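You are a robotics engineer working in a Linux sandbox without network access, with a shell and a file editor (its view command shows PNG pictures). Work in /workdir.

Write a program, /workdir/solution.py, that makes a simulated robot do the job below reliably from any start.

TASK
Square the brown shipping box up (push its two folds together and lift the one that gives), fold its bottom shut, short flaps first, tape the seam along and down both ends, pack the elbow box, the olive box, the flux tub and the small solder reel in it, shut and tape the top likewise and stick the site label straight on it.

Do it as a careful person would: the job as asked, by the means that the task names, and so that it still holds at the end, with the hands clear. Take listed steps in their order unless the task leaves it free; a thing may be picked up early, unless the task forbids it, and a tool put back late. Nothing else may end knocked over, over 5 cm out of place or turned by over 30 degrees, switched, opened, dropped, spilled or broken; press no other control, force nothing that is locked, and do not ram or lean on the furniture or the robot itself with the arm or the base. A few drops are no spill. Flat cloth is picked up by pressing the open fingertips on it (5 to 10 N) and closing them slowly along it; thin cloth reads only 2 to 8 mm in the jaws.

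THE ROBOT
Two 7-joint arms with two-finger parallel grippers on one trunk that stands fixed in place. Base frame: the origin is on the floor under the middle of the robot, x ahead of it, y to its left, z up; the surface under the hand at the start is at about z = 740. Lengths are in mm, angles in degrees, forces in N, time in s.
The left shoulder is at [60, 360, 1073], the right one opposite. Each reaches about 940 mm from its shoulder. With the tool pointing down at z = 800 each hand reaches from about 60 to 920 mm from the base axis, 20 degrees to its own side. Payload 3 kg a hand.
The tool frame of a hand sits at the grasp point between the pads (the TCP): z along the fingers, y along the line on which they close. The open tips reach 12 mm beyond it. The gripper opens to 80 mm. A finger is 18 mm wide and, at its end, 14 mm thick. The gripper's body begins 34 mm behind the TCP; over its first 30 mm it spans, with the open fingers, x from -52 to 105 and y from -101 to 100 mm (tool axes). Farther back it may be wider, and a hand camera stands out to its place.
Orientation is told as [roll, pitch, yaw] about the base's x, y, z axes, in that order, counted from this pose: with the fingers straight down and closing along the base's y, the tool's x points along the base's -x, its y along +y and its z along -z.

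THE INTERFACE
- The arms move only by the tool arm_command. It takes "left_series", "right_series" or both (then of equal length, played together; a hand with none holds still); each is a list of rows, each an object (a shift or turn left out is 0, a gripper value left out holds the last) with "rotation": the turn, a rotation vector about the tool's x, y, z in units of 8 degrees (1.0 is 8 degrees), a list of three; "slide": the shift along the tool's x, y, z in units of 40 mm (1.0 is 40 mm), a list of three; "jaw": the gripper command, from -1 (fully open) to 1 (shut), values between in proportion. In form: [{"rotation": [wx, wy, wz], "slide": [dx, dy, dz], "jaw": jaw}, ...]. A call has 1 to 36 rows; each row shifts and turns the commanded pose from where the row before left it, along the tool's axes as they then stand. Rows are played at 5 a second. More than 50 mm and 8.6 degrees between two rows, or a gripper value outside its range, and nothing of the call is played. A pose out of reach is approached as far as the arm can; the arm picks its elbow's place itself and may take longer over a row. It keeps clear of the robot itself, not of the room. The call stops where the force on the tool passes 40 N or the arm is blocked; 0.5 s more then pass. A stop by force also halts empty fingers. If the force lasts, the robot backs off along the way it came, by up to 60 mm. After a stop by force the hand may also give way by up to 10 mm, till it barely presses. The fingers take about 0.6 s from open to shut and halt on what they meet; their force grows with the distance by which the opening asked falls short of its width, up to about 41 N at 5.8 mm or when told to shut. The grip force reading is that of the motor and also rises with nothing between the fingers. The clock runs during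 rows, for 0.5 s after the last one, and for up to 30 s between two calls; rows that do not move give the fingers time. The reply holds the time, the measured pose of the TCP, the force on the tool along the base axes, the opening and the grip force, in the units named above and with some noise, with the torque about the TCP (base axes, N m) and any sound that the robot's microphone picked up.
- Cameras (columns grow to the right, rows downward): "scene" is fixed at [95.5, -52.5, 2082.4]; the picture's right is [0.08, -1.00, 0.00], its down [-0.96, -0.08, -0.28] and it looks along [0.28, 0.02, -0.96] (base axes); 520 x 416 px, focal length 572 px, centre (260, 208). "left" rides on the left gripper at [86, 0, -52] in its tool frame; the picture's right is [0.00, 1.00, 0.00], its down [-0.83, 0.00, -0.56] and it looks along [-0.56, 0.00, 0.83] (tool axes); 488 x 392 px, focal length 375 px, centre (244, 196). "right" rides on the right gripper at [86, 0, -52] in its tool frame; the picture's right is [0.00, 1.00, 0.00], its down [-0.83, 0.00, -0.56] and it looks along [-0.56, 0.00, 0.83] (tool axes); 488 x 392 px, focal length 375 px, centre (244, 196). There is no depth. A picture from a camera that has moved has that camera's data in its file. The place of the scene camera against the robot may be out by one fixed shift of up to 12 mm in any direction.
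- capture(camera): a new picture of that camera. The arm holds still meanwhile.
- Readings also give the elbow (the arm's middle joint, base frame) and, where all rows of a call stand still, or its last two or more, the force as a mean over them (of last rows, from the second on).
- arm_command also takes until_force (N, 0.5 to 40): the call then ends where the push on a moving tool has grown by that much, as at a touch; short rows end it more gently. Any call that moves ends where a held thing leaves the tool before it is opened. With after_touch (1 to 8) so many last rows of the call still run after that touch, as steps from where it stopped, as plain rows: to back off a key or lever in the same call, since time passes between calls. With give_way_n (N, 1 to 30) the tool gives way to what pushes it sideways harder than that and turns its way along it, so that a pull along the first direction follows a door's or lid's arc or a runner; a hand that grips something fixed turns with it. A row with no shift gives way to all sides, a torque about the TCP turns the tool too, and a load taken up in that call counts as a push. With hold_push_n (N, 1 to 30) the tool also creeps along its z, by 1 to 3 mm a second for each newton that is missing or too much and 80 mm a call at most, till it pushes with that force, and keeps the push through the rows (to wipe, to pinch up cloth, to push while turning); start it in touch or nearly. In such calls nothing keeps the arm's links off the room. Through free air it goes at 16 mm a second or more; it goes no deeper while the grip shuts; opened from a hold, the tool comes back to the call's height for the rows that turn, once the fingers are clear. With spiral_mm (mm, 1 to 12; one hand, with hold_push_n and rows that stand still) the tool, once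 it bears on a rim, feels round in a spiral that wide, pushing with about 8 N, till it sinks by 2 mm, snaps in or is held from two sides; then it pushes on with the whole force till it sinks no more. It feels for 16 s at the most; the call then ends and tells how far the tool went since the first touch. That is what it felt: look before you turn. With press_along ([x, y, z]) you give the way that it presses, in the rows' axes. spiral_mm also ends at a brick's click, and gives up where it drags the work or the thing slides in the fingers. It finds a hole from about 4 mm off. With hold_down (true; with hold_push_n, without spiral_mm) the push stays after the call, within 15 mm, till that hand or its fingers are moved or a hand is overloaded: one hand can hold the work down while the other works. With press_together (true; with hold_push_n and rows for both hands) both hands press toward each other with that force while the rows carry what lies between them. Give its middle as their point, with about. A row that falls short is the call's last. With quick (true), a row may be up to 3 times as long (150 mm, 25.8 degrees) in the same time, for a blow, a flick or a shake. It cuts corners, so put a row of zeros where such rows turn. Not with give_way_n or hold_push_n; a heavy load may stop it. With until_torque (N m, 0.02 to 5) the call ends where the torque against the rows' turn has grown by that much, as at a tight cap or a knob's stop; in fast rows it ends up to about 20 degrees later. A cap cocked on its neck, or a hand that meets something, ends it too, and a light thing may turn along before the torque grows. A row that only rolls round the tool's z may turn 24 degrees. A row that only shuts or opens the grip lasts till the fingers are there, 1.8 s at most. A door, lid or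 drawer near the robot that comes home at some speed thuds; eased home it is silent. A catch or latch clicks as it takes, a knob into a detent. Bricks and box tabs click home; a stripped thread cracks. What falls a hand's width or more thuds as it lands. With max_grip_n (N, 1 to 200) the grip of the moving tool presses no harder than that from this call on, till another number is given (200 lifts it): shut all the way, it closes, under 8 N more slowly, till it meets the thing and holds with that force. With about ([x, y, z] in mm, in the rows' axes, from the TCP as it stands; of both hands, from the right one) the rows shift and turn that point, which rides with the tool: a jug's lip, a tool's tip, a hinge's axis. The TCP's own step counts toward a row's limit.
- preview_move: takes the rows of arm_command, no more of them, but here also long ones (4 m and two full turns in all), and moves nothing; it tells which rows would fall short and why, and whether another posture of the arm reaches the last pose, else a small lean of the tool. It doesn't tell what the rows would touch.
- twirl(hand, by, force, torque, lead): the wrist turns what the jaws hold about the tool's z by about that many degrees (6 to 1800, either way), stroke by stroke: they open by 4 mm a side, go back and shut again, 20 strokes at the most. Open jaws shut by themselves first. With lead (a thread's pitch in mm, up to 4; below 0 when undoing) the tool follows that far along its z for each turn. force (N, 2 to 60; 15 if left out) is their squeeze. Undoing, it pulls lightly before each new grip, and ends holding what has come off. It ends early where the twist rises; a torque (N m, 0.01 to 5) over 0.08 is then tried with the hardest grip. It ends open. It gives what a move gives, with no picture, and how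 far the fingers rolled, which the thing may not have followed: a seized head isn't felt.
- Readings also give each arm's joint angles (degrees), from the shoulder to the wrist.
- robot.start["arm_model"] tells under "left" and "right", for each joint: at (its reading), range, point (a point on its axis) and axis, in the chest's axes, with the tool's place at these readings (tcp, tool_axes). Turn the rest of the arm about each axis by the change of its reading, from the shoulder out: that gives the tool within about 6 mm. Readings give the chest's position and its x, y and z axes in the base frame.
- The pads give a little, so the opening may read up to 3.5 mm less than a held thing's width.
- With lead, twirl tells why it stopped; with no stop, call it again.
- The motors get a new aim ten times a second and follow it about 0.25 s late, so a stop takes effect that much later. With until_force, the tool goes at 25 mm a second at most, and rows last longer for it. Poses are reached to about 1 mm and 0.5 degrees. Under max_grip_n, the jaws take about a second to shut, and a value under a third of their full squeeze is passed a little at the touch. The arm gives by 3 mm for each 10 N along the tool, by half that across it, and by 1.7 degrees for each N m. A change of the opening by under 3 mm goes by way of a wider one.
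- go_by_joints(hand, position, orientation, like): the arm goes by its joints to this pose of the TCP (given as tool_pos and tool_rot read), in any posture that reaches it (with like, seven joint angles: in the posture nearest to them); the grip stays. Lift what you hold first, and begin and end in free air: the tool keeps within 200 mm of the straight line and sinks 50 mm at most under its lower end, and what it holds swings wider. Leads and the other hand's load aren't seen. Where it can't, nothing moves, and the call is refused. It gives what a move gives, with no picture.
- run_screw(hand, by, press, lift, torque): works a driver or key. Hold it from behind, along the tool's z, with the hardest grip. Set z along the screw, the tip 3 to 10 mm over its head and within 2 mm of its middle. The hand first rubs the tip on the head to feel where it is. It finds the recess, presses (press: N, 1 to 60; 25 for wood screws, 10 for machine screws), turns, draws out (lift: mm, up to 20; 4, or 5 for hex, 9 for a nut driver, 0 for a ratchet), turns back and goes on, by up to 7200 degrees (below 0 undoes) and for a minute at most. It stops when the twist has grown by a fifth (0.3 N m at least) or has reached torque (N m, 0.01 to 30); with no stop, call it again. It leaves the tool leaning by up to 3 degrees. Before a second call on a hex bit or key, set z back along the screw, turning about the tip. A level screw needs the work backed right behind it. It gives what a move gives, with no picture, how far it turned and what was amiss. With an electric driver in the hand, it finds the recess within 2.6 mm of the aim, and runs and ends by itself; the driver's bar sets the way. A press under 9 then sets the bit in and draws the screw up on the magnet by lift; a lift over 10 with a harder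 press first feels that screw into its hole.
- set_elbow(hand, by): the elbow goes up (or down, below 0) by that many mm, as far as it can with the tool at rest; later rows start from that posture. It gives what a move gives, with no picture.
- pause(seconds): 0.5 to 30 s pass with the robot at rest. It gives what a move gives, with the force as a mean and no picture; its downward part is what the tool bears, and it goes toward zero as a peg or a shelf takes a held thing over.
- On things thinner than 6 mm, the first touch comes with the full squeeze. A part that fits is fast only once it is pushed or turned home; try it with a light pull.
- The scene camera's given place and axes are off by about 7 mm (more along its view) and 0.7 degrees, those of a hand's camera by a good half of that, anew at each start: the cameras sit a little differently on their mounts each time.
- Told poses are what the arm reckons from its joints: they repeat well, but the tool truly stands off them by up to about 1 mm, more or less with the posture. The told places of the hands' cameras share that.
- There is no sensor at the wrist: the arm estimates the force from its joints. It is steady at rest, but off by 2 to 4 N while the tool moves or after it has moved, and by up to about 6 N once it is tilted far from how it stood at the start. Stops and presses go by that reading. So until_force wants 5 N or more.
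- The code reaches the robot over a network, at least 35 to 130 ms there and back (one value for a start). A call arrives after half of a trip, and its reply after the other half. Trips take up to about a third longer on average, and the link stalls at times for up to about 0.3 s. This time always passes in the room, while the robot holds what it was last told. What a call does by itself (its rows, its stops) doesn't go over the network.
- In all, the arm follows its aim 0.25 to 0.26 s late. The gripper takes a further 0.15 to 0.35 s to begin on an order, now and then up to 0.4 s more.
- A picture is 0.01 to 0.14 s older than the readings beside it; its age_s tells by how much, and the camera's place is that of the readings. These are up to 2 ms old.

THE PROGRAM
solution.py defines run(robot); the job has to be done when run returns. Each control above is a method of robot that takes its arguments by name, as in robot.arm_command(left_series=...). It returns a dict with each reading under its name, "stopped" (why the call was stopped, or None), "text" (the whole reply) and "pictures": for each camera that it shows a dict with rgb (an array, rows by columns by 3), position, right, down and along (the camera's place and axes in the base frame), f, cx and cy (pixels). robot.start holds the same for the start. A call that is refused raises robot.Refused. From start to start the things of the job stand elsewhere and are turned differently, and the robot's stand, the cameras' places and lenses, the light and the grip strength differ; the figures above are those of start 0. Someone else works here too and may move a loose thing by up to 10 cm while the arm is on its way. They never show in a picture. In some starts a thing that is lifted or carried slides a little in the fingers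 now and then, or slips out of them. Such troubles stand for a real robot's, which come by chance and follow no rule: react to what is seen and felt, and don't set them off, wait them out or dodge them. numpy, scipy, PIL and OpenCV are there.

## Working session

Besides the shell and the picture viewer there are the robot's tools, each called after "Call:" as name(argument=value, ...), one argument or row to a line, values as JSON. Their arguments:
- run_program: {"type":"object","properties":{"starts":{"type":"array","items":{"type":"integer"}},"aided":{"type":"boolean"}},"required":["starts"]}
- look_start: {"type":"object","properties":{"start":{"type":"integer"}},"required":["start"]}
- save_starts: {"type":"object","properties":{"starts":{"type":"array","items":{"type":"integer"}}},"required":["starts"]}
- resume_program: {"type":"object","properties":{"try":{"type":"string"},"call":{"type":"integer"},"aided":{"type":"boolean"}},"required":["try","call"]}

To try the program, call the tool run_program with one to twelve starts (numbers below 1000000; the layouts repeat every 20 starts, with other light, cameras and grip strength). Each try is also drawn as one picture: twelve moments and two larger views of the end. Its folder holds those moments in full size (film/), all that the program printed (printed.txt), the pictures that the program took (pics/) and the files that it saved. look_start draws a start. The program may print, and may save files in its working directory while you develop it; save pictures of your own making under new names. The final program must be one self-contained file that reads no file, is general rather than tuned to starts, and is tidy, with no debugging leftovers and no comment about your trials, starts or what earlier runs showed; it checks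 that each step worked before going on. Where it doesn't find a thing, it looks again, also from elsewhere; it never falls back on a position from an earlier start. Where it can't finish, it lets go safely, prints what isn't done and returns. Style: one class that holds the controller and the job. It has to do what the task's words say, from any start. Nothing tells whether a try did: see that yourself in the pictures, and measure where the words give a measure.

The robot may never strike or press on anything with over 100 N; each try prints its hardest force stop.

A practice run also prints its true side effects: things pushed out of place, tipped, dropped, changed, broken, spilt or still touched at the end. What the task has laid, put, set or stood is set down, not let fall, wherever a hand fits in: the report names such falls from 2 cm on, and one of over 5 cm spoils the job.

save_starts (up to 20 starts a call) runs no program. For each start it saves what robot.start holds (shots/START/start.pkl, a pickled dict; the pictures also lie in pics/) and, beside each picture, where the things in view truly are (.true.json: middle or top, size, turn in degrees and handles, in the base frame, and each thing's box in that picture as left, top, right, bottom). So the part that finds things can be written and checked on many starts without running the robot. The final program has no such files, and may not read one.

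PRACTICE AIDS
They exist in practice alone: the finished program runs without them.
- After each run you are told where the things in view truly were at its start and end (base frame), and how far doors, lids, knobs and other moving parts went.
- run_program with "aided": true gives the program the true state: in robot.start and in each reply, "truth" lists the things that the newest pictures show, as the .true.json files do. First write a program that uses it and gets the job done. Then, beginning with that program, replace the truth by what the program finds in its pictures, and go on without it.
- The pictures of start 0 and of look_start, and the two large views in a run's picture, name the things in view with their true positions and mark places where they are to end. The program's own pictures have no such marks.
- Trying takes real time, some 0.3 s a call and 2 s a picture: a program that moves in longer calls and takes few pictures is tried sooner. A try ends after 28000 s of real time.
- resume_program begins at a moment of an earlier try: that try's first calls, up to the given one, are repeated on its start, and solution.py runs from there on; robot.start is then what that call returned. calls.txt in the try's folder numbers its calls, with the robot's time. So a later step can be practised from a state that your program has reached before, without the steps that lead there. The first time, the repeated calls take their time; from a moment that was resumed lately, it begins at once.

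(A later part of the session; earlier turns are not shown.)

Call:
run_program(
  starts=[175,176,177,178,179,180,181,182,183,184,185,186],
)

```text
start 175: the program ran to its end; ended at 984 s after 386 calls; force stops 0; side effects: none; picture: runs/131_start175/film.png
truly, at the start (base frame, mm): elbow box middle [422.0, 160.0, 764.0], turned -82.0 degrees; brown shipping box inside top [418.0, -193.0, 828.0], turned -104.0 degrees; olive box middle [345.0, 52.0, 760.0], turned -82.0 degrees; flux tub middle [435.0, 61.0, 764.0], turned -82.0 degrees; small solder reel middle [332.0, 153.0, 759.0], turned -82.0 degrees; site label middle [615.0, 90.0, 815.0], turned -119.0 degrees; label feeder middle [638.0, 78.0, 777.0], turned -119.0 degrees; brown shipping box back top flap middle [511.0, -391.0, 752.0], turned to 0.0 degrees (shut 90.0, open 0.0); brown shipping box back wall middle [420.0, -368.0, 752.0], turned to 178.0 degrees (shut 90.0, open 0.0); brown shipping box front top flap middle [553.0, -226.0, 742.0], turned to 0.0 degrees (shut 90.0, open 0.0); brown shipping box left top flap middle [557.0, -191.0, 749.0], turned to 0.0 degrees (shut 90.0, open 0.0); shipping box leaflet middle [813.0, -293.0, 873.0], turned -84.0 degrees; order tray middle [383.0, 109.0, 746.0], turned -82.0 degrees; brown shipping box left wall middle [470.0, -169.0, 749.0], turned to 2.0 degrees (shut 90.0, open 0.0); brown shipping box back bottom flap middle [329.0, -345.0, 752.0], turned to 0.0 degrees (shut 90.0, open 0.0); red tape gun middle [458.0, -588.0, 769.0], turned -1.0 degrees
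truly, at the end (base frame, mm): brown shipping box middle [576.0, -169.0, 792.0], turned -90.0 degrees; site label middle [448.0, -167.0, 845.0], turned 179.0 degrees; red tape gun middle [455.0, -589.0, 769.0], turned -1.0 degrees; brown shipping box right top flap middle [490.0, -245.0, 839.0], turned to 90.0 degrees (shut 90.0, open 0.0); brown shipping box right wall middle [488.0, -289.0, 792.0], turned to 91.0 degrees (shut 90.0, open 0.0)
truly, parts that move: brown shipping box back top flap turns from 90 (shut) to 0 (open) degrees: 0 at the start, -42.6 to 90.3 on the way, 90.2 at the end; brown shipping box back wall turns from 90 (shut) to 0 (open) degrees: 178 at the start, 48.6 to 178 on the way, 89 at the end; brown shipping box front top flap turns from 90 (shut) to 0 (open) degrees: 0 at the start, -42.4 to 90.3 on the way, 90.1 at the end; brown shipping box left top flap turns from 90 (shut) to 0 (open) degrees: 0 at the start, 0 to 148.5 on the way, 90 at the end; brown shipping box left wall turns from 90 (shut) to 0 (open) degrees: 2 at the start, 2 to 131.4 on the way, 91 at the end; brown shipping box back bottom flap turns from 90 (shut) to 0 (open) degrees: 0 at the start, 0 to 90.3 on the way, 90 at the end; brown shipping box right top flap turns from 90 (shut) to 0 (open) degrees: -0 at the start, -0 to 144.6 on the way, 90 at the end; brown shipping box right wall turns from 90 (shut) to 0 (open) degrees: 2 at the start, 2 to 131.4 on the way, 91 at the end
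DONE

start 176: the program ran to its end; ended at 1192 s after 489 calls; force stops 0; side effects: none; picture: runs/131_start176/film.png
truly, at the start (base frame, mm): elbow box middle [466.0, 239.0, 764.0], turned -93.0 degrees; brown shipping box inside top [468.0, -204.0, 828.0], turned -63.0 degrees; olive box middle [371.0, 147.0, 760.0], turned -93.0 degrees; flux tub middle [460.0, 139.0, 764.0], turned -93.0 degrees; small solder reel middle [376.0, 248.0, 759.0], turned -93.0 degrees; site label middle [664.0, 73.0, 815.0], turned -75.0 degrees; order tray middle [418.0, 196.0, 746.0], turned -93.0 degrees; brown shipping box back wall middle [586.0, -335.0, 752.0], turned to 178.0 degrees (shut 90.0, open 0.0); brown shipping box back bottom flap middle [502.0, -378.0, 752.0], turned to 0.0 degrees (shut 90.0, open 0.0); brown shipping box left wall middle [492.0, -153.0, 749.0], turned to 2.0 degrees (shut 90.0, open 0.0); brown shipping box back top flap middle [669.0, -292.0, 752.0], turned to 0.0 degrees (shut 90.0, open 0.0); brown shipping box front bottom flap middle [424.0, -227.0, 742.0], turned to 0.0 degrees (shut 90.0, open 0.0); brown shipping box front top flap middle [591.0, -141.0, 742.0], turned to 0.0 degrees (shut 90.0, open 0.0); brown shipping box left bottom flap middle [412.0, -194.0, 749.0], turned to 0.0 degrees (shut 90.0, open 0.0); brown shipping box left top flap middle [572.0, -111.0, 749.0], turned to 0.0 degrees (shut 90.0, open 0.0); label feeder middle [689.0, 80.0, 777.0], turned -75.0 degrees
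truly, at the end (base frame, mm): brown shipping box middle [574.0, -164.0, 792.0], turned -90.0 degrees; site label middle [446.0, -164.0, 845.0], turned -180.0 degrees; brown shipping box right top flap middle [489.0, -241.0, 839.0], turned to 89.9 degrees (shut 90.0, open 0.0); brown shipping box right wall middle [488.0, -285.0, 792.0], turned to 91.2 degrees (shut 90.0, open 0.0); order tray middle [418.0, 196.0, 746.0], turned -93.0 degrees; red tape gun middle [583.0, -581.0, 769.0], turned -15.0 degrees
truly, parts that move: brown shipping box back wall turns from 90 (shut) to 0 (open) degrees: 178 at the start, 49.2 to 178 on the way, 88.8 at the end; brown shipping box back bottom flap turns from 90 (shut) to 0 (open) degrees: 0 at the start, 0 to 90.3 on the way, 90 at the end; brown shipping box left wall turns from 90 (shut) to 0 (open) degrees: 2 at the start, 2 to 130.8 on the way, 91.2 at the end; brown shipping box back top flap turns from 90 (shut) to 0 (open) degrees: 0 at the start, -42.6 to 90.3 on the way, 90.2 at the end; brown shipping box front bottom flap turns from 90 (shut) to 0 (open) degrees: 0 at the start, 0 to 90.3 on the way, 90 at the end; brown shipping box front top flap turns from 90 (shut) to 0 (open) degrees: 0 at the start, -43.7 to 90.3 on the way, 90.1 at the end; brown shipping box left bottom flap turns from 90 (shut) to 0 (open) degrees: 0 at the start, 0 to 148.5 on the way, 89.7 at the end; brown shipping box left top flap turns from 90 (shut) to 0 (open) degrees: 0 at the start, 0 to 148.2 on the way, 89.9 at the end
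TROUBLE [305] the tape gun did not get onto the top tape_top:1392 tape:1380 run_tape:1304 start_tape:1271
TROUBLE [365] a pose was out of reach tape_top:1392 tape:1380 run_tape:1305
DONE

start 177: the program ran to its end; ended at 964 s after 386 calls; force stops 0; side effects: none; picture: runs/131_start177/film.png
truly, at the start (base frame, mm): elbow box middle [359.0, 72.0, 764.0], turned 91.0 degrees; brown shipping box inside top [400.0, -135.0, 828.0], turned -90.0 degrees; olive box middle [448.0, 170.0, 760.0], turned 91.0 degrees; flux tub middle [358.0, 172.0, 764.0], turned 91.0 degrees; small solder reel middle [449.0, 68.0, 759.0], turned 91.0 degrees; site label middle [589.0, 90.0, 815.0], turned -90.0 degrees; brown shipping box front top flap middle [539.0, -135.0, 742.0], turned to 0.0 degrees (shut 90.0, open 0.0); brown shipping box left top flap middle [535.0, -100.0, 749.0], turned to 0.0 degrees (shut 90.0, open 0.0); brown shipping box left wall middle [445.0, -100.0, 749.0], turned to 2.0 degrees (shut 90.0, open 0.0); label feeder middle [615.0, 90.0, 777.0], turned -90.0 degrees; brown shipping box back top flap middle [539.0, -305.0, 752.0], turned to 0.0 degrees (shut 90.0, open 0.0); brown shipping box back wall middle [445.0, -305.0, 752.0], turned to 178.0 degrees (shut 90.0, open 0.0); brown shipping box left bottom flap middle [355.0, -100.0, 749.0], turned to 0.0 degrees (shut 90.0, open 0.0); brown shipping box front bottom flap middle [351.0, -135.0, 742.0], turned to 0.0 degrees (shut 90.0, open 0.0); brown shipping box back bottom flap middle [351.0, -305.0, 752.0], turned to 0.0 degrees (shut 90.0, open 0.0); order tray middle [404.0, 117.0, 746.0], turned 91.0 degrees
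truly, at the end (base frame, mm): brown shipping box middle [575.0, -161.0, 792.0], turned -90.0 degrees; site label middle [446.0, -160.0, 845.0], turned -179.0 degrees; red tape gun middle [462.0, -538.0, 769.0], turned 0.0 degrees; brown shipping box right top flap middle [489.0, -238.0, 839.0], turned to 89.9 degrees (shut 90.0, open 0.0); brown shipping box right wall middle [488.0, -281.0, 792.0], turned to 91.1 degrees (shut 90.0, open 0.0); order tray middle [404.0, 117.0, 746.0], turned 91.0 degrees
truly, parts that move: brown shipping box front top flap turns from 90 (shut) to 0 (open) degrees: 0 at the start, -43.6 to 90.3 on the way, 90.1 at the end; brown shipping box left top flap turns from 90 (shut) to 0 (open) degrees: 0 at the start, 0 to 147.8 on the way, 89.9 at the end; brown shipping box left wall turns from 90 (shut) to 0 (open) degrees: 2 at the start, 2 to 131 on the way, 91.1 at the end; brown shipping box back top flap turns from 90 (shut) to 0 (open) degrees: 0 at the start, -42.4 to 90.3 on the way, 90.2 at the end; brown shipping box back wall turns from 90 (shut) to 0 (open) degrees: 178 at the start, 49 to 178 on the way, 88.9 at the end; brown shipping box left bottom flap turns from 90 (shut) to 0 (open) degrees: 0 at the start, 0 to 148.4 on the way, 89.7 at the end; brown shipping box front bottom flap turns from 90 (shut) to 0 (open) degrees: 0 at the start, 0 to 90.3 on the way, 90 at the end; brown shipping box back bottom flap turns from 90 (shut) to 0 (open) degrees: 0 at the start, 0 to 90.3 on the way, 90 at the end
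DONE

start 178: the program ran to its end; ended at 1074 s after 433 calls; force stops 0; side effects: none; picture: runs/131_start178/film.png
truly, at the start (base frame, mm): brown shipping box middle [519.0, -36.0, 742.0], turned -75.0 degrees; elbow box middle [500.0, 262.0, 764.0], turned -157.0 degrees; brown shipping box inside top [475.0, -47.0, 828.0], turned -75.0 degrees; olive box middle [376.0, 308.0, 760.0], turned -157.0 degrees; flux tub middle [407.0, 224.0, 764.0], turned -157.0 degrees; small solder reel middle [470.0, 347.0, 759.0], turned -157.0 degrees; site label middle [671.0, 218.0, 815.0], turned -86.0 degrees; brown shipping box left bottom flap middle [423.0, -25.0, 749.0], turned to 0.0 degrees (shut 90.0, open 0.0); brown shipping box front bottom flap middle [428.0, -60.0, 742.0], turned to 0.0 degrees (shut 90.0, open 0.0); brown shipping box left wall middle [510.0, -2.0, 749.0], turned to 2.0 degrees (shut 90.0, open 0.0); order tray middle [441.0, 287.0, 746.0], turned -157.0 degrees; brown shipping box left top flap middle [597.0, 21.0, 749.0], turned to 0.0 degrees (shut 90.0, open 0.0); brown shipping box back bottom flap middle [470.0, -224.0, 752.0], turned to 0.0 degrees (shut 90.0, open 0.0); brown shipping box front top flap middle [609.0, -12.0, 742.0], turned to 0.0 degrees (shut 90.0, open 0.0); label feeder middle [697.0, 220.0, 777.0], turned -86.0 degrees; brown shipping box back wall middle [561.0, -200.0, 752.0], turned to 178.0 degrees (shut 90.0, open 0.0)
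truly, at the end (base frame, mm): brown shipping box middle [573.0, -159.0, 792.0], turned -88.0 degrees; site label middle [444.0, -519.0, 1098.0], turned 2.0 degrees; brown shipping box right top flap middle [489.0, -239.0, 839.0], turned to 89.9 degrees (shut 90.0, open 0.0); order tray middle [441.0, 287.0, 746.0], turned -157.0 degrees; red tape gun middle [595.0, -472.0, 769.0], turned 5.0 degrees; brown shipping box right wall middle [489.0, -282.0, 792.0], turned to 91.1 degrees (shut 90.0, open 0.0)
truly, parts that move: brown shipping box left bottom flap turns from 90 (shut) to 0 (open) degrees: 0 at the start, 0 to 149.5 on the way, 89.7 at the end; brown shipping box front bottom flap turns from 90 (shut) to 0 (open) degrees: 0 at the start, 0 to 90.3 on the way, 90 at the end; brown shipping box left wall turns from 90 (shut) to 0 (open) degrees: 2 at the start, 2 to 131.1 on the way, 91.1 at the end; brown shipping box left top flap turns from 90 (shut) to 0 (open) degrees: 0 at the start, 0 to 150.5 on the way, 91.3 at the end; brown shipping box back bottom flap turns from 90 (shut) to 0 (open) degrees: 0 at the start, 0 to 90.3 on the way, 90 at the end; brown shipping box front top flap turns from 90 (shut) to 0 (open) degrees: 0 at the start, -43.1 to 90.3 on the way, 90.2 at the end; brown shipping box back wall turns from 90 (shut) to 0 (open) degrees: 178 at the start, 48.9 to 178 on the way, 88.9 at the end; brown shipping box right bottom flap turns from 90 (shut) to 0 (open) degrees: -0 at the start, -0 to 147.5 on the way, 89.7 at the end
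TROUBLE [201] what was held slipped out of the fingers pack:1542 carry_into_box:1534 set_down:1508 travel:351
TROUBLE [407] the label is not on the box press_label:1598 check_label:1713 check_label:1593
TROUBLE [414] the label is not on the box press_label:1598 check_label:1713 check_label:1593
TROUBLE [421] the label is not on the box press_label:1598 check_label:1713 check_label:1593
TROUBLE [428] the label is not on the box press_label:1598 check_label:1713 check_label:1593
GAVE UP press the label down

start 179: the program ran to its end; ended at 977 s after 386 calls; force stops 0; side effects: none; picture: runs/131_start179/film.png
truly, at the start (base frame, mm): elbow box middle [485.0, 100.0, 764.0], turned -179.0 degrees; brown shipping box inside top [481.0, -181.0, 828.0], turned -114.0 degrees; olive box middle [386.0, 188.0, 760.0], turned -179.0 degrees; flux tub middle [385.0, 98.0, 764.0], turned -179.0 degrees; small solder reel middle [488.0, 190.0, 759.0], turned -179.0 degrees; site label middle [635.0, 61.0, 815.0], turned -110.0 degrees; label feeder middle [659.0, 53.0, 777.0], turned -110.0 degrees; order tray middle [439.0, 144.0, 746.0], turned -179.0 degrees; brown shipping box back wall middle [453.0, -355.0, 752.0], turned to 178.0 degrees (shut 90.0, open 0.0); brown shipping box back bottom flap middle [367.0, -317.0, 752.0], turned to 0.0 degrees (shut 90.0, open 0.0); brown shipping box back top flap middle [539.0, -393.0, 752.0], turned to 0.0 degrees (shut 90.0, open 0.0); brown shipping box left wall middle [536.0, -167.0, 749.0], turned to 2.0 degrees (shut 90.0, open 0.0); brown shipping box front bottom flap middle [436.0, -161.0, 742.0], turned to 0.0 degrees (shut 90.0, open 0.0); brown shipping box left bottom flap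 middle [454.0, -131.0, 749.0], turned to 0.0 degrees (shut 90.0, open 0.0); brown shipping box front top flap middle [608.0, -237.0, 742.0], turned to 0.0 degrees (shut 90.0, open 0.0); brown shipping box left top flap middle [618.0, -204.0, 749.0], turned to 0.0 degrees (shut 90.0, open 0.0)
truly, at the end (base frame, mm): brown shipping box middle [577.0, -162.0, 792.0], turned -90.0 degrees; site label middle [451.0, -160.0, 845.0], turned -180.0 degrees; red tape gun middle [550.0, -528.0, 769.0], turned -10.0 degrees; brown shipping box right top flap middle [491.0, -238.0, 839.0], turned to 90.0 degrees (shut 90.0, open 0.0); brown shipping box right wall middle [490.0, -282.0, 792.0], turned to 90.9 degrees (shut 90.0, open 0.0); order tray middle [439.0, 144.0, 746.0], turned -179.0 degrees
truly, parts that move: brown shipping box back wall turns from 90 (shut) to 0 (open) degrees: 178 at the start, 48.8 to 178 on the way, 89.1 at the end; brown shipping box back bottom flap turns from 90 (shut) to 0 (open) degrees: 0 at the start, 0 to 90.3 on the way, 90 at the end; brown shipping box back top flap turns from 90 (shut) to 0 (open) degrees: 0 at the start, -42 to 90.4 on the way, 90.3 at the end; brown shipping box left wall turns from 90 (shut) to 0 (open) degrees: 2 at the start, 2 to 131.2 on the way, 90.9 at the end; brown shipping box front bottom flap turns from 90 (shut) to 0 (open) degrees: 0 at the start, 0 to 90.3 on the way, 90 at the end; brown shipping box left bottom flap turns from 90 (shut) to 0 (open) degrees: 0 at the start, 0 to 149.4 on the way, 89.7 at the end; brown shipping box front top flap turns from 90 (shut) to 0 (open) degrees: 0 at the start, -43.4 to 90.3 on the way, 90.2 at the end; brown shipping box left top flap turns from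 90 (shut) to 0 (open) degrees: 0 at the start, 0 to 150.8 on the way, 91.5 at the end
DONE

start 180: the program ran to its end; ended at 984 s after 396 calls; force stops 0; side effects: none; picture: runs/131_start180/film.png
truly, at the start (base frame, mm): elbow box middle [354.0, 299.0, 764.0], turned 6.0 degrees; brown shipping box inside top [384.0, -153.0, 828.0], turned -73.0 degrees; olive box middle [461.0, 220.0, 760.0], turned 6.0 degrees; flux tub middle [454.0, 310.0, 764.0], turned 6.0 degrees; small solder reel middle [359.0, 209.0, 759.0], turned 6.0 degrees; site label middle [590.0, 61.0, 815.0], turned -108.0 degrees; order tray middle [404.0, 259.0, 746.0], turned 6.0 degrees; brown shipping box front top flap middle [517.0, -112.0, 742.0], turned to 0.0 degrees (shut 90.0, open 0.0); brown shipping box back top flap middle [567.0, -275.0, 752.0], turned to 0.0 degrees (shut 90.0, open 0.0); brown shipping box left top flap middle [503.0, -80.0, 749.0], turned to 0.0 degrees (shut 90.0, open 0.0); brown shipping box back wall middle [477.0, -302.0, 752.0], turned to 178.0 degrees (shut 90.0, open 0.0); brown shipping box left wall middle [417.0, -106.0, 749.0], turned to 2.0 degrees (shut 90.0, open 0.0); label feeder middle [615.0, 53.0, 777.0], turned -108.0 degrees; shipping box leaflet middle [854.0, -196.0, 873.0], turned -93.0 degrees; black van tray middle [615.0, 605.0, 755.0], turned -90.0 degrees; brown shipping box left bottom flap middle [331.0, -133.0, 749.0], turned to 0.0 degrees (shut 90.0, open 0.0)
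truly, at the end (base frame, mm): brown shipping box middle [577.0, -186.0, 792.0], turned -90.0 degrees; site label middle [448.0, -187.0, 846.0], turned 179.0 degrees; brown shipping box right top flap middle [491.0, -263.0, 839.0], turned to 90.0 degrees (shut 90.0, open 0.0); red tape gun middle [533.0, -557.0, 769.0], turned -11.0 degrees; brown shipping box right wall middle [490.0, -306.0, 792.0], turned to 91.5 degrees (shut 90.0, open 0.0); order tray middle [404.0, 259.0, 746.0], turned 6.0 degrees; brown shipping box back top flap middle [446.0, -182.0, 843.0], turned to 90.2 degrees (shut 90.0, open 0.0); brown shipping box front top flap middle [533.0, -186.0, 843.0], turned to 90.1 degrees (shut 90.0, open 0.0)
truly, parts that move: brown shipping box front top flap turns from 90 (shut) to 0 (open) degrees: 0 at the start, -43 to 90.3 on the way, 90.1 at the end; brown shipping box back top flap turns from 90 (shut) to 0 (open) degrees: 0 at the start, -42.8 to 90.3 on the way, 90.2 at the end; brown shipping box left top flap turns from 90 (shut) to 0 (open) degrees: 0 at the start, 0 to 146.5 on the way, 90 at the end; brown shipping box back wall turns from 90 (shut) to 0 (open) degrees: 178 at the start, 49 to 178 on the way, 88.5 at the end; brown shipping box left wall turns from 90 (shut) to 0 (open) degrees: 2 at the start, 2 to 131 on the way, 91.5 at the end; brown shipping box left bottom flap turns from 90 (shut) to 0 (open) degrees: 0 at the start, 0 to 148.2 on the way, 89.7 at the end; brown shipping box back bottom flap turns from 90 (shut) to 0 (open) degrees: 0 at the start, 0 to 90.3 on the way, 90 at the end; brown shipping box right bottom flap turns from 90 (shut) to 0 (open) degrees: -0 at the start, -0 to 149.5 on the way, 89.7 at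 the end
TROUBLE [214] what was held slipped out of the fingers pack:1542 carry_into_box:1528 pick:1451
DONE

start 181: the program ran to its end; ended at 988 s after 398 calls; force stops 0; side effects: none; picture: runs/131_start181/film.png
truly, at the start (base frame, mm): elbow box middle [623.0, 253.0, 764.0], turned -83.0 degrees; brown shipping box inside top [527.0, -209.0, 828.0], turned -87.0 degrees; olive box middle [545.0, 146.0, 760.0], turned -83.0 degrees; flux tub middle [635.0, 154.0, 764.0], turned -83.0 degrees; small solder reel middle [533.0, 248.0, 759.0], turned -83.0 degrees; site label middle [762.0, 26.0, 815.0], turned -84.0 degrees; brown shipping box left wall middle [569.0, -171.0, 749.0], turned to 2.0 degrees (shut 90.0, open 0.0); brown shipping box front bottom flap middle [477.0, -212.0, 742.0], turned to 0.0 degrees (shut 90.0, open 0.0); brown shipping box left bottom flap middle [479.0, -176.0, 749.0], turned to 0.0 degrees (shut 90.0, open 0.0); brown shipping box back wall middle [581.0, -376.0, 752.0], turned to 178.0 degrees (shut 90.0, open 0.0); brown shipping box front top flap middle [665.0, -201.0, 742.0], turned to 0.0 degrees (shut 90.0, open 0.0); brown shipping box left top flap middle [659.0, -166.0, 749.0], turned to 0.0 degrees (shut 90.0, open 0.0); brown shipping box back bottom flap middle [487.0, -381.0, 752.0], turned to 0.0 degrees (shut 90.0, open 0.0); brown shipping box back top flap middle [675.0, -370.0, 752.0], turned to 0.0 degrees (shut 90.0, open 0.0); order tray middle [583.0, 203.0, 746.0], turned -83.0 degrees; label feeder middle [788.0, 29.0, 777.0], turned -84.0 degrees
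truly, at the end (base frame, mm): brown shipping box middle [609.0, -163.0, 792.0], turned -90.0 degrees; site label middle [483.0, -161.0, 845.0], turned 179.0 degrees; brown shipping box right top flap middle [523.0, -239.0, 839.0], turned to 90.0 degrees (shut 90.0, open 0.0); brown shipping box right wall middle [521.0, -282.0, 792.0], turned to 91.4 degrees (shut 90.0, open 0.0); red tape gun middle [602.0, -619.0, 769.0], turned 23.0 degrees; order tray middle [583.0, 203.0, 746.0], turned -83.0 degrees
truly, parts that move: brown shipping box left wall turns from 90 (shut) to 0 (open) degrees: 2 at the start, 2 to 130.9 on the way, 91.4 at the end; brown shipping box front bottom flap turns from 90 (shut) to 0 (open) degrees: 0 at the start, 0 to 90.4 on the way, 90 at the end; brown shipping box left bottom flap turns from 90 (shut) to 0 (open) degrees: 0 at the start, 0 to 150 on the way, 89.7 at the end; brown shipping box back wall turns from 90 (shut) to 0 (open) degrees: 178 at the start, 49.1 to 178 on the way, 88.6 at the end; brown shipping box front top flap turns from 90 (shut) to 0 (open) degrees: 0 at the start, -42.8 to 90.3 on the way, 90.1 at the end; brown shipping box left top flap turns from 90 (shut) to 0 (open) degrees: 0 at the start, 0 to 149.3 on the way, 90.5 at the end; brown shipping box back bottom flap turns from 90 (shut) to 0 (open) degrees: 0 at the start, 0 to 90.3 on the way, 90 at the end; brown shipping box back top flap turns from 90 (shut) to 0 (open) degrees: 0 at the start, -42.6 to 90.3 on the way, 90.3 at the end
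DONE

start 182: the program ran to its end; ended at 951 s after 368 calls; force stops 0; side effects: none; picture: runs/131_start182/film.png
truly, at the start (base frame, mm): brown shipping box middle [503.0, -43.0, 742.0], turned -98.0 degrees; elbow box middle [415.0, 194.0, 764.0], turned 76.0 degrees; brown shipping box inside top [458.0, -36.0, 828.0], turned -98.0 degrees; olive box middle [525.0, 267.0, 760.0], turned 76.0 degrees; flux tub middle [438.0, 291.0, 764.0], turned 76.0 degrees; small solder reel middle [501.0, 167.0, 759.0], turned 76.0 degrees; site label middle [675.0, 143.0, 815.0], turned -80.0 degrees; order tray middle [469.0, 227.0, 746.0], turned 76.0 degrees; brown shipping box left top flap middle [597.0, -20.0, 749.0], turned to 0.0 degrees (shut 90.0, open 0.0); brown shipping box front top flap middle [595.0, -56.0, 742.0], turned to 0.0 degrees (shut 90.0, open 0.0); brown shipping box back top flap middle [572.0, -224.0, 752.0], turned to 0.0 degrees (shut 90.0, open 0.0); brown shipping box left wall middle [507.0, -8.0, 749.0], turned to 2.0 degrees (shut 90.0, open 0.0); label feeder middle [700.0, 148.0, 777.0], turned -80.0 degrees; brown shipping box back wall middle [479.0, -211.0, 752.0], turned to 178.0 degrees (shut 90.0, open 0.0); brown shipping box left bottom flap middle [418.0, 5.0, 749.0], turned to 0.0 degrees (shut 90.0, open 0.0); brown shipping box front bottom flap middle [410.0, -30.0, 742.0], turned to 0.0 degrees (shut 90.0, open 0.0)
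truly, at the end (base frame, mm): brown shipping box middle [576.0, -165.0, 792.0], turned -90.0 degrees; site label middle [447.0, -170.0, 846.0], turned 180.0 degrees; red tape gun middle [514.0, -478.0, 769.0], turned -2.0 degrees; brown shipping box right top flap middle [490.0, -242.0, 839.0], turned to 90.0 degrees (shut 90.0, open 0.0); order tray middle [469.0, 227.0, 746.0], turned 76.0 degrees; brown shipping box right wall middle [490.0, -286.0, 792.0], turned to 90.9 degrees (shut 90.0, open 0.0)
truly, parts that move: brown shipping box left top flap turns from 90 (shut) to 0 (open) degrees: 0 at the start, 0 to 148.8 on the way, 90.2 at the end; brown shipping box front top flap turns from 90 (shut) to 0 (open) degrees: 0 at the start, -43.3 to 90.3 on the way, 90.1 at the end; brown shipping box back top flap turns from 90 (shut) to 0 (open) degrees: 0 at the start, -41.6 to 90.3 on the way, 90.3 at the end; brown shipping box left wall turns from 90 (shut) to 0 (open) degrees: 2 at the start, 2 to 129.5 on the way, 90.9 at the end; brown shipping box back wall turns from 90 (shut) to 0 (open) degrees: 178 at the start, 50.5 to 178 on the way, 89.1 at the end; brown shipping box left bottom flap turns from 90 (shut) to 0 (open) degrees: 0 at the start, 0 to 147.4 on the way, 89.7 at the end; brown shipping box front bottom flap turns from 90 (shut) to 0 (open) degrees: 0 at the start, 0 to 90.3 on the way, 90 at the end; brown shipping box right wall turns from 90 (shut) to 0 (open) degrees: 2 at the start, 2 to 129.5 on the way, 90.9 at the end
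DONE

start 183: the program ran to its end; ended at 968 s after 377 calls; force stops 0; side effects: none; picture: runs/131_start183/film.png
truly, at the start (base frame, mm): elbow box middle [404.0, 86.0, 764.0], turned 96.0 degrees; brown shipping box inside top [401.0, -185.0, 828.0], turned -74.0 degrees; olive box middle [484.0, 192.0, 760.0], turned 96.0 degrees; flux tub middle [394.0, 186.0, 764.0], turned 96.0 degrees; small solder reel middle [494.0, 90.0, 759.0], turned 96.0 degrees; site label middle [663.0, 138.0, 815.0], turned -66.0 degrees; brown shipping box back top flap middle [580.0, -312.0, 752.0], turned to 0.0 degrees (shut 90.0, open 0.0); brown shipping box back wall middle [490.0, -337.0, 752.0], turned to 178.0 degrees (shut 90.0, open 0.0); brown shipping box front top flap middle [534.0, -148.0, 742.0], turned to 0.0 degrees (shut 90.0, open 0.0); brown shipping box left top flap middle [521.0, -115.0, 749.0], turned to 0.0 degrees (shut 90.0, open 0.0); brown shipping box left wall middle [435.0, -139.0, 749.0], turned to 2.0 degrees (shut 90.0, open 0.0); brown shipping box back bottom flap middle [399.0, -362.0, 752.0], turned to 0.0 degrees (shut 90.0, open 0.0); shipping box leaflet middle [870.0, -298.0, 873.0], turned -103.0 degrees; brown shipping box front bottom flap middle [354.0, -198.0, 742.0], turned to 0.0 degrees (shut 90.0, open 0.0); order tray middle [444.0, 135.0, 746.0], turned 96.0 degrees; brown shipping box left bottom flap middle [348.0, -163.0, 749.0], turned to 0.0 degrees (shut 90.0, open 0.0)
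truly, at the end (base frame, mm): brown shipping box middle [576.0, -158.0, 792.0], turned -90.0 degrees; site label middle [447.0, -175.0, 845.0], turned 180.0 degrees; red tape gun middle [543.0, -569.0, 769.0], turned -17.0 degrees; brown shipping box right top flap middle [490.0, -235.0, 839.0], turned to 90.0 degrees (shut 90.0, open 0.0); brown shipping box right wall middle [489.0, -278.0, 792.0], turned to 91.2 degrees (shut 90.0, open 0.0); order tray middle [444.0, 135.0, 746.0], turned 96.0 degrees
truly, parts that move: brown shipping box back top flap turns from 90 (shut) to 0 (open) degrees: 0 at the start, -42.2 to 90.4 on the way, 90.3 at the end; brown shipping box back wall turns from 90 (shut) to 0 (open) degrees: 178 at the start, 49.2 to 178 on the way, 88.8 at the end; brown shipping box front top flap turns from 90 (shut) to 0 (open) degrees: 0 at the start, -43.4 to 90.3 on the way, 90.2 at the end; brown shipping box left top flap turns from 90 (shut) to 0 (open) degrees: 0 at the start, 0 to 151.2 on the way, 91.4 at the end; brown shipping box left wall turns from 90 (shut) to 0 (open) degrees: 2 at the start, 2 to 130.8 on the way, 91.2 at the end; brown shipping box back bottom flap turns from 90 (shut) to 0 (open) degrees: 0 at the start, 0 to 90.3 on the way, 90 at the end; brown shipping box front bottom flap turns from 90 (shut) to 0 (open) degrees: 0 at the start, 0 to 90.3 on the way, 90 at the end; brown shipping box left bottom flap turns from 90 (shut) to 0 (open) degrees: 0 at the start, 0 to 148 on the way, 89.7 at the end
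DONE

start 184: the program ran to its end; ended at 1160 s after 469 calls; force stops 2, the hardest at 53 N; side effects: none; picture: runs/131_start184/film.png
truly, at the start (base frame, mm): brown shipping box middle [687.0, -159.0, 742.0], turned -66.0 degrees; elbow box middle [593.0, 217.0, 764.0], turned -87.0 degrees; brown shipping box inside top [647.0, -177.0, 828.0], turned -66.0 degrees; olive box middle [508.0, 115.0, 760.0], turned -87.0 degrees; flux tub middle [598.0, 117.0, 764.0], turned -87.0 degrees; small solder reel middle [503.0, 217.0, 759.0], turned -87.0 degrees; site label middle [760.0, 101.0, 815.0], turned -109.0 degrees; brown shipping box left bottom flap middle [591.0, -163.0, 749.0], turned to 0.0 degrees (shut 90.0, open 0.0); brown shipping box front bottom flap middle [602.0, -197.0, 742.0], turned to 0.0 degrees (shut 90.0, open 0.0); order tray middle [550.0, 170.0, 746.0], turned -87.0 degrees; brown shipping box left wall middle [673.0, -127.0, 749.0], turned to 2.0 degrees (shut 90.0, open 0.0); brown shipping box back bottom flap middle [671.0, -352.0, 752.0], turned to 0.0 degrees (shut 90.0, open 0.0); brown shipping box back wall middle [757.0, -314.0, 752.0], turned to 178.0 degrees (shut 90.0, open 0.0); label feeder middle [785.0, 93.0, 777.0], turned -109.0 degrees; brown shipping box left top flap middle [755.0, -90.0, 749.0], turned to 0.0 degrees (shut 90.0, open 0.0); brown shipping box front top flap middle [773.0, -120.0, 742.0], turned to 0.0 degrees (shut 90.0, open 0.0)
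truly, at the end (base frame, mm): brown shipping box middle [629.0, -154.0, 792.0], turned -79.0 degrees; site label middle [502.0, -183.0, 846.0], turned -170.0 degrees; brown shipping box right top flap middle [560.0, -246.0, 839.0], turned to 89.9 degrees (shut 90.0, open 0.0); brown shipping box right wall middle [567.0, -288.0, 792.0], turned to 91.4 degrees (shut 90.0, open 0.0); red tape gun middle [614.0, -609.0, 769.0], turned 24.0 degrees; order tray middle [550.0, 170.0, 746.0], turned -87.0 degrees; brown shipping box back top flap middle [500.0, -175.0, 843.0], turned to 90.2 degrees (shut 90.0, open 0.0)
truly, parts that move: brown shipping box left bottom flap turns from 90 (shut) to 0 (open) degrees: 0 at the start, 0 to 149.9 on the way, 89.7 at the end; brown shipping box front bottom flap turns from 90 (shut) to 0 (open) degrees: 0 at the start, 0 to 90.3 on the way, 90 at the end; brown shipping box left wall turns from 90 (shut) to 0 (open) degrees: 2 at the start, 2 to 131.4 on the way, 91.4 at the end; brown shipping box back bottom flap turns from 90 (shut) to 0 (open) degrees: 0 at the start, 0 to 90.3 on the way, 90 at the end; brown shipping box back wall turns from 90 (shut) to 0 (open) degrees: 178 at the start, 48.6 to 178 on the way, 88.6 at the end; brown shipping box left top flap turns from 90 (shut) to 0 (open) degrees: 0 at the start, 0 to 145 on the way, 89.9 at the end; brown shipping box front top flap turns from 90 (shut) to 0 (open) degrees: 0 at the start, -43.4 to 90.3 on the way, 90.1 at the end; brown shipping box right bottom flap turns from 90 (shut) to 0 (open) degrees: -0 at the start, -0 to 147.9 on the way, 89.7 at the end
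TROUBLE [304] stopped in row 8 (left hand): the force on the tool passed its limit at 53 N (the readings are from after the  tape_top:1392 tape:1380 run_tape:1302
TROUBLE [342] stopped in row 8 (left hand): the force on the tool passed its limit at 50 N (the readings are from after the  tape_top:1392 tape:1380 run_tape:1302
DONE

start 185: the program ran to its end; ended at 908 s after 391 calls; force stops 0; side effects: none; picture: runs/131_start185/film.png
truly, at the start (base frame, mm): elbow box middle [335.0, 120.0, 764.0], turned 68.0 degrees; brown shipping box inside top [389.0, -219.0, 828.0], turned -83.0 degrees; olive box middle [455.0, 177.0, 760.0], turned 68.0 degrees; flux tub middle [373.0, 213.0, 764.0], turned 68.0 degrees; small solder reel middle [417.0, 82.0, 759.0], turned 68.0 degrees; site label middle [597.0, 27.0, 815.0], turned -69.0 degrees; brown shipping box back top flap middle [546.0, -372.0, 752.0], turned to 0.0 degrees (shut 90.0, open 0.0); brown shipping box back wall middle [453.0, -383.0, 752.0], turned to 178.0 degrees (shut 90.0, open 0.0); brown shipping box front top flap middle [526.0, -203.0, 742.0], turned to 0.0 degrees (shut 90.0, open 0.0); label feeder middle [621.0, 36.0, 777.0], turned -69.0 degrees; brown shipping box left top flap middle [518.0, -168.0, 749.0], turned to 0.0 degrees (shut 90.0, open 0.0); brown shipping box back bottom flap middle [360.0, -394.0, 752.0], turned to 0.0 degrees (shut 90.0, open 0.0); brown shipping box left wall middle [429.0, -179.0, 749.0], turned to 2.0 degrees (shut 90.0, open 0.0); brown shipping box front bottom flap middle [340.0, -225.0, 742.0], turned to 0.0 degrees (shut 90.0, open 0.0); brown shipping box left bottom flap middle [339.0, -190.0, 749.0], turned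 to 0.0 degrees (shut 90.0, open 0.0); red tape gun middle [451.0, -627.0, 769.0], turned 13.0 degrees
truly, at the end (base frame, mm): brown shipping box middle [573.0, -202.0, 792.0], turned -90.0 degrees; elbow box middle [527.0, -199.0, 764.0], turned 180.0 degrees; flux tub middle [521.0, -199.0, 804.0], turned 139.0 degrees; small solder reel middle [456.0, -199.0, 790.0], turned -37.0 degrees; site label middle [597.0, 27.0, 815.0], turned -69.0 degrees; brown shipping box right top flap middle [487.0, -278.0, 839.0], turned to 89.7 degrees (shut 90.0, open 0.0); brown shipping box right wall middle [486.0, -321.0, 792.0], turned to 91.2 degrees (shut 90.0, open 0.0); red tape gun middle [460.0, -635.0, 767.0], turned -67.0 degrees; brown shipping box back top flap middle [433.0, -198.0, 870.0], turned to 50.8 degrees (shut 90.0, open 0.0); brown shipping box front top flap middle [539.0, -202.0, 869.0], turned to 52.4 degrees (shut 90.0, open 0.0); order tray middle [394.0, 145.0, 746.0], turned 68.0 degrees
truly, parts that move: brown shipping box back top flap turns from 90 (shut) to 0 (open) degrees: 0 at the start, -42.3 to 86.7 on the way, 50.8 at the end; brown shipping box back wall turns from 90 (shut) to 0 (open) degrees: 178 at the start, 48.9 to 178 on the way, 88.8 at the end; brown shipping box front top flap turns from 90 (shut) to 0 (open) degrees: 0 at the start, -43.6 to 89.2 on the way, 52.4 at the end; brown shipping box left top flap turns from 90 (shut) to 0 (open) degrees: 0 at the start, 0 to 148.6 on the way, 90.1 at the end; brown shipping box back bottom flap turns from 90 (shut) to 0 (open) degrees: 0 at the start, 0 to 90.3 on the way, 90 at the end; brown shipping box left wall turns from 90 (shut) to 0 (open) degrees: 2 at the start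, 2 to 131.1 on the way, 91.2 at the end; brown shipping box front bottom flap turns from 90 (shut) to 0 (open) degrees: 0 at the start, 0 to 90.4 on the way, 90.1 at the end; brown shipping box left bottom flap turns from 90 (shut) to 0 (open) degrees: 0 at the start, 0 to 149.8 on the way, 89.8 at the end
TROUBLE [293] what was held slipped out of the fingers tape_top:1392 tape:1380 run_tape:1296 travel:351
TROUBLE [331] the tape gun was not found tape_top:1392 tape:1373 recover_gun:1049 find_gun:613 find:1693 find:592
TROUBLE [359] the tape gun was not found tape_top:1392 tape:1373 recover_gun:1049 find_gun:613 find:1693 find:592
TROUBLE [386] the tape gun was not found tape_top:1392 tape:1373 recover_gun:1049 find_gun:613 find:1693 find:592
GAVE UP tape its top

start 186: the program ran to its end; ended at 986 s after 389 calls; force stops 0; side effects: none; picture: runs/131_start186/film.png
truly, at the start (base frame, mm): brown shipping box middle [499.0, -146.0, 742.0], turned -87.0 degrees; elbow box middle [452.0, 174.0, 764.0], turned -82.0 degrees; brown shipping box inside top [455.0, -149.0, 828.0], turned -87.0 degrees; olive box middle [375.0, 67.0, 760.0], turned -82.0 degrees; flux tub middle [465.0, 75.0, 764.0], turned -82.0 degrees; small solder reel middle [362.0, 168.0, 759.0], turned -82.0 degrees; site label middle [598.0, 82.0, 815.0], turned -104.0 degrees; label feeder middle [623.0, 76.0, 777.0], turned -104.0 degrees; brown shipping box back wall middle [509.0, -316.0, 752.0], turned to 178.0 degrees (shut 90.0, open 0.0); order tray middle [413.0, 124.0, 746.0], turned -82.0 degrees; brown shipping box back bottom flap middle [415.0, -321.0, 752.0], turned to 0.0 degrees (shut 90.0, open 0.0); brown shipping box back top flap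 middle [603.0, -310.0, 752.0], turned to 0.0 degrees (shut 90.0, open 0.0); brown shipping box left wall middle [497.0, -111.0, 749.0], turned to 2.0 degrees (shut 90.0, open 0.0); brown shipping box front bottom flap middle [405.0, -151.0, 742.0], turned to 0.0 degrees (shut 90.0, open 0.0); brown shipping box front top flap middle [593.0, -140.0, 742.0], turned to 0.0 degrees (shut 90.0, open 0.0); brown shipping box left bottom flap middle [407.0, -116.0, 749.0], turned to 0.0 degrees (shut 90.0, open 0.0)
truly, at the end (base frame, mm): brown shipping box middle [574.0, -165.0, 792.0], turned -90.0 degrees; site label middle [445.0, -170.0, 845.0], turned 180.0 degrees; red tape gun middle [494.0, -530.0, 769.0], turned 11.0 degrees; brown shipping box right top flap middle [489.0, -242.0, 839.0], turned to 90.0 degrees (shut 90.0, open 0.0); brown shipping box right wall middle [488.0, -285.0, 792.0], turned to 91.4 degrees (shut 90.0, open 0.0); order tray middle [413.0, 124.0, 746.0], turned -82.0 degrees
truly, parts that move: brown shipping box back wall turns from 90 (shut) to 0 (open) degrees: 178 at the start, 49.2 to 178 on the way, 88.6 at the end; brown shipping box back bottom flap turns from 90 (shut) to 0 (open) degrees: 0 at the start, 0 to 90.3 on the way, 90 at the end; brown shipping box back top flap turns from 90 (shut) to 0 (open) degrees: 0 at the start, -41.9 to 90.3 on the way, 90.2 at the end; brown shipping box left wall turns from 90 (shut) to 0 (open) degrees: 2 at the start, 2 to 130.8 on the way, 91.4 at the end; brown shipping box front bottom flap turns from 90 (shut) to 0 (open) degrees: 0 at the start, 0 to 90.3 on the way, 90 at the end; brown shipping box front top flap turns from 90 (shut) to 0 (open) degrees: 0 at the start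, -43.4 to 90.3 on the way, 90.1 at the end; brown shipping box left bottom flap turns from 90 (shut) to 0 (open) degrees: 0 at the start, 0 to 149.4 on the way, 89.7 at the end; brown shipping box right bottom flap turns from 90 (shut) to 0 (open) degrees: -0 at the start, -0 to 150.5 on the way, 89.7 at the end
DONE
```

```bash
cd /workdir && ls && wc -l dev/*.py && cat b.sh && cat t.sh && ls runs | tail -20
```

```text
__pycache__
b.sh
crop.py
dev
dev_ctx10
dev_ctx12
dev_ctx13a
dev_ctx14a
dev_ctx14b
dev_ctx15a
dev_ctx9
mk.sh
mont.py
pics
runs
shots
solution.py
start0
t.sh
v
    87 dev/base.py
    18 dev/c1.py
    15 dev/c10.py
     7 dev/c11.py
     7 dev/c12.py
    11 dev/c13.py
     7 dev/c14.py
    43 dev/c2.py
    10 dev/c3.py
    14 dev/c4.py
    11 dev/c5.py
    19 dev/c6.py
     9 dev/c7.py
    13 dev/c8.py
    18 dev/c9.py
    33 dev/caps.py
    26 dev/col.py
    21 dev/col2.py
    15 dev/e1.py
     5 dev/ed.py
    11 dev/g20.py
    81 dev/harness.py
    50 dev/ik.py
    16 dev/k1.py
    25 dev/k10.py
    25 dev/k11.py
    18 dev/k12.py
     9 dev/k13.py
    20 dev/k14.py
    18 dev/k15.py
    19 dev/k16.py
    12 dev/k17.py
    12 dev/k18.py
     6 dev/k19.py
    16 dev/k2.py
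    11 dev/k20.py
    10 dev/k21.py
    12 dev/k22.py
    19 dev/k3.py
    20 dev/k4.py
    19 dev/k5.py
    12 dev/k6.py
     7 dev/k6b.py
    14 dev/k7.py
    11 dev/k9.py
    86 dev/kin.py
    13 dev/lay.py
    21 dev/layouts.py
    19 dev/off.py
    18 dev/ortho.py
   721 dev/p1.py
   210 dev/p2.py
   469 dev/p3.py
   150 dev/p4.py
    58 dev/p5.py
    47 dev/p9.py
    12 dev/t1.py
    11 dev/t2.py
    13 dev/tp.py
    22 dev/v20.py
    18 dev/v21.py
    14 dev/x.py
     5 dev/x2.py
    25 dev/x3.py
  2794 total
#!/bin/bash
# ./b.sh final | ./b.sh [LAST] [run_dir_prefix stage]   (V=1 for forces)
cd /workdir; cat dev/p[1-9].py > solution.py
[ "$1" = final ] && exit
S=None
if [ -n "$2" ]; then f=runs/$2/state$3.pkl; S="'$(base64 -w0 $f)'"; python3 -c "import pickle;print('$f call',pickle.load(open('$f','rb'))[1])"; fi
{ echo "LAST=${1:-99}; VERBOSE=${V:-0}; STATE=$S"; cat dev/harness.py; [ -n "$X" ] && cat $X; } >> solution.py
python3 -m py_compile solution.py
#!/bin/bash
# tail of the newest log, filtered
cd /workdir; grep -E "${1:-.}" $(ls -d runs/* | tail -1)/log.txt | cut -c1-${2:-170}
123_start174
124_start168
125_start174
126_start168
127_start168
128_start169
129_start169
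130_start169
131_start175
131_start176
131_start177
131_start178
131_start179
131_start180
131_start181
131_start182
131_start183
131_start184
131_start185
131_start186
```

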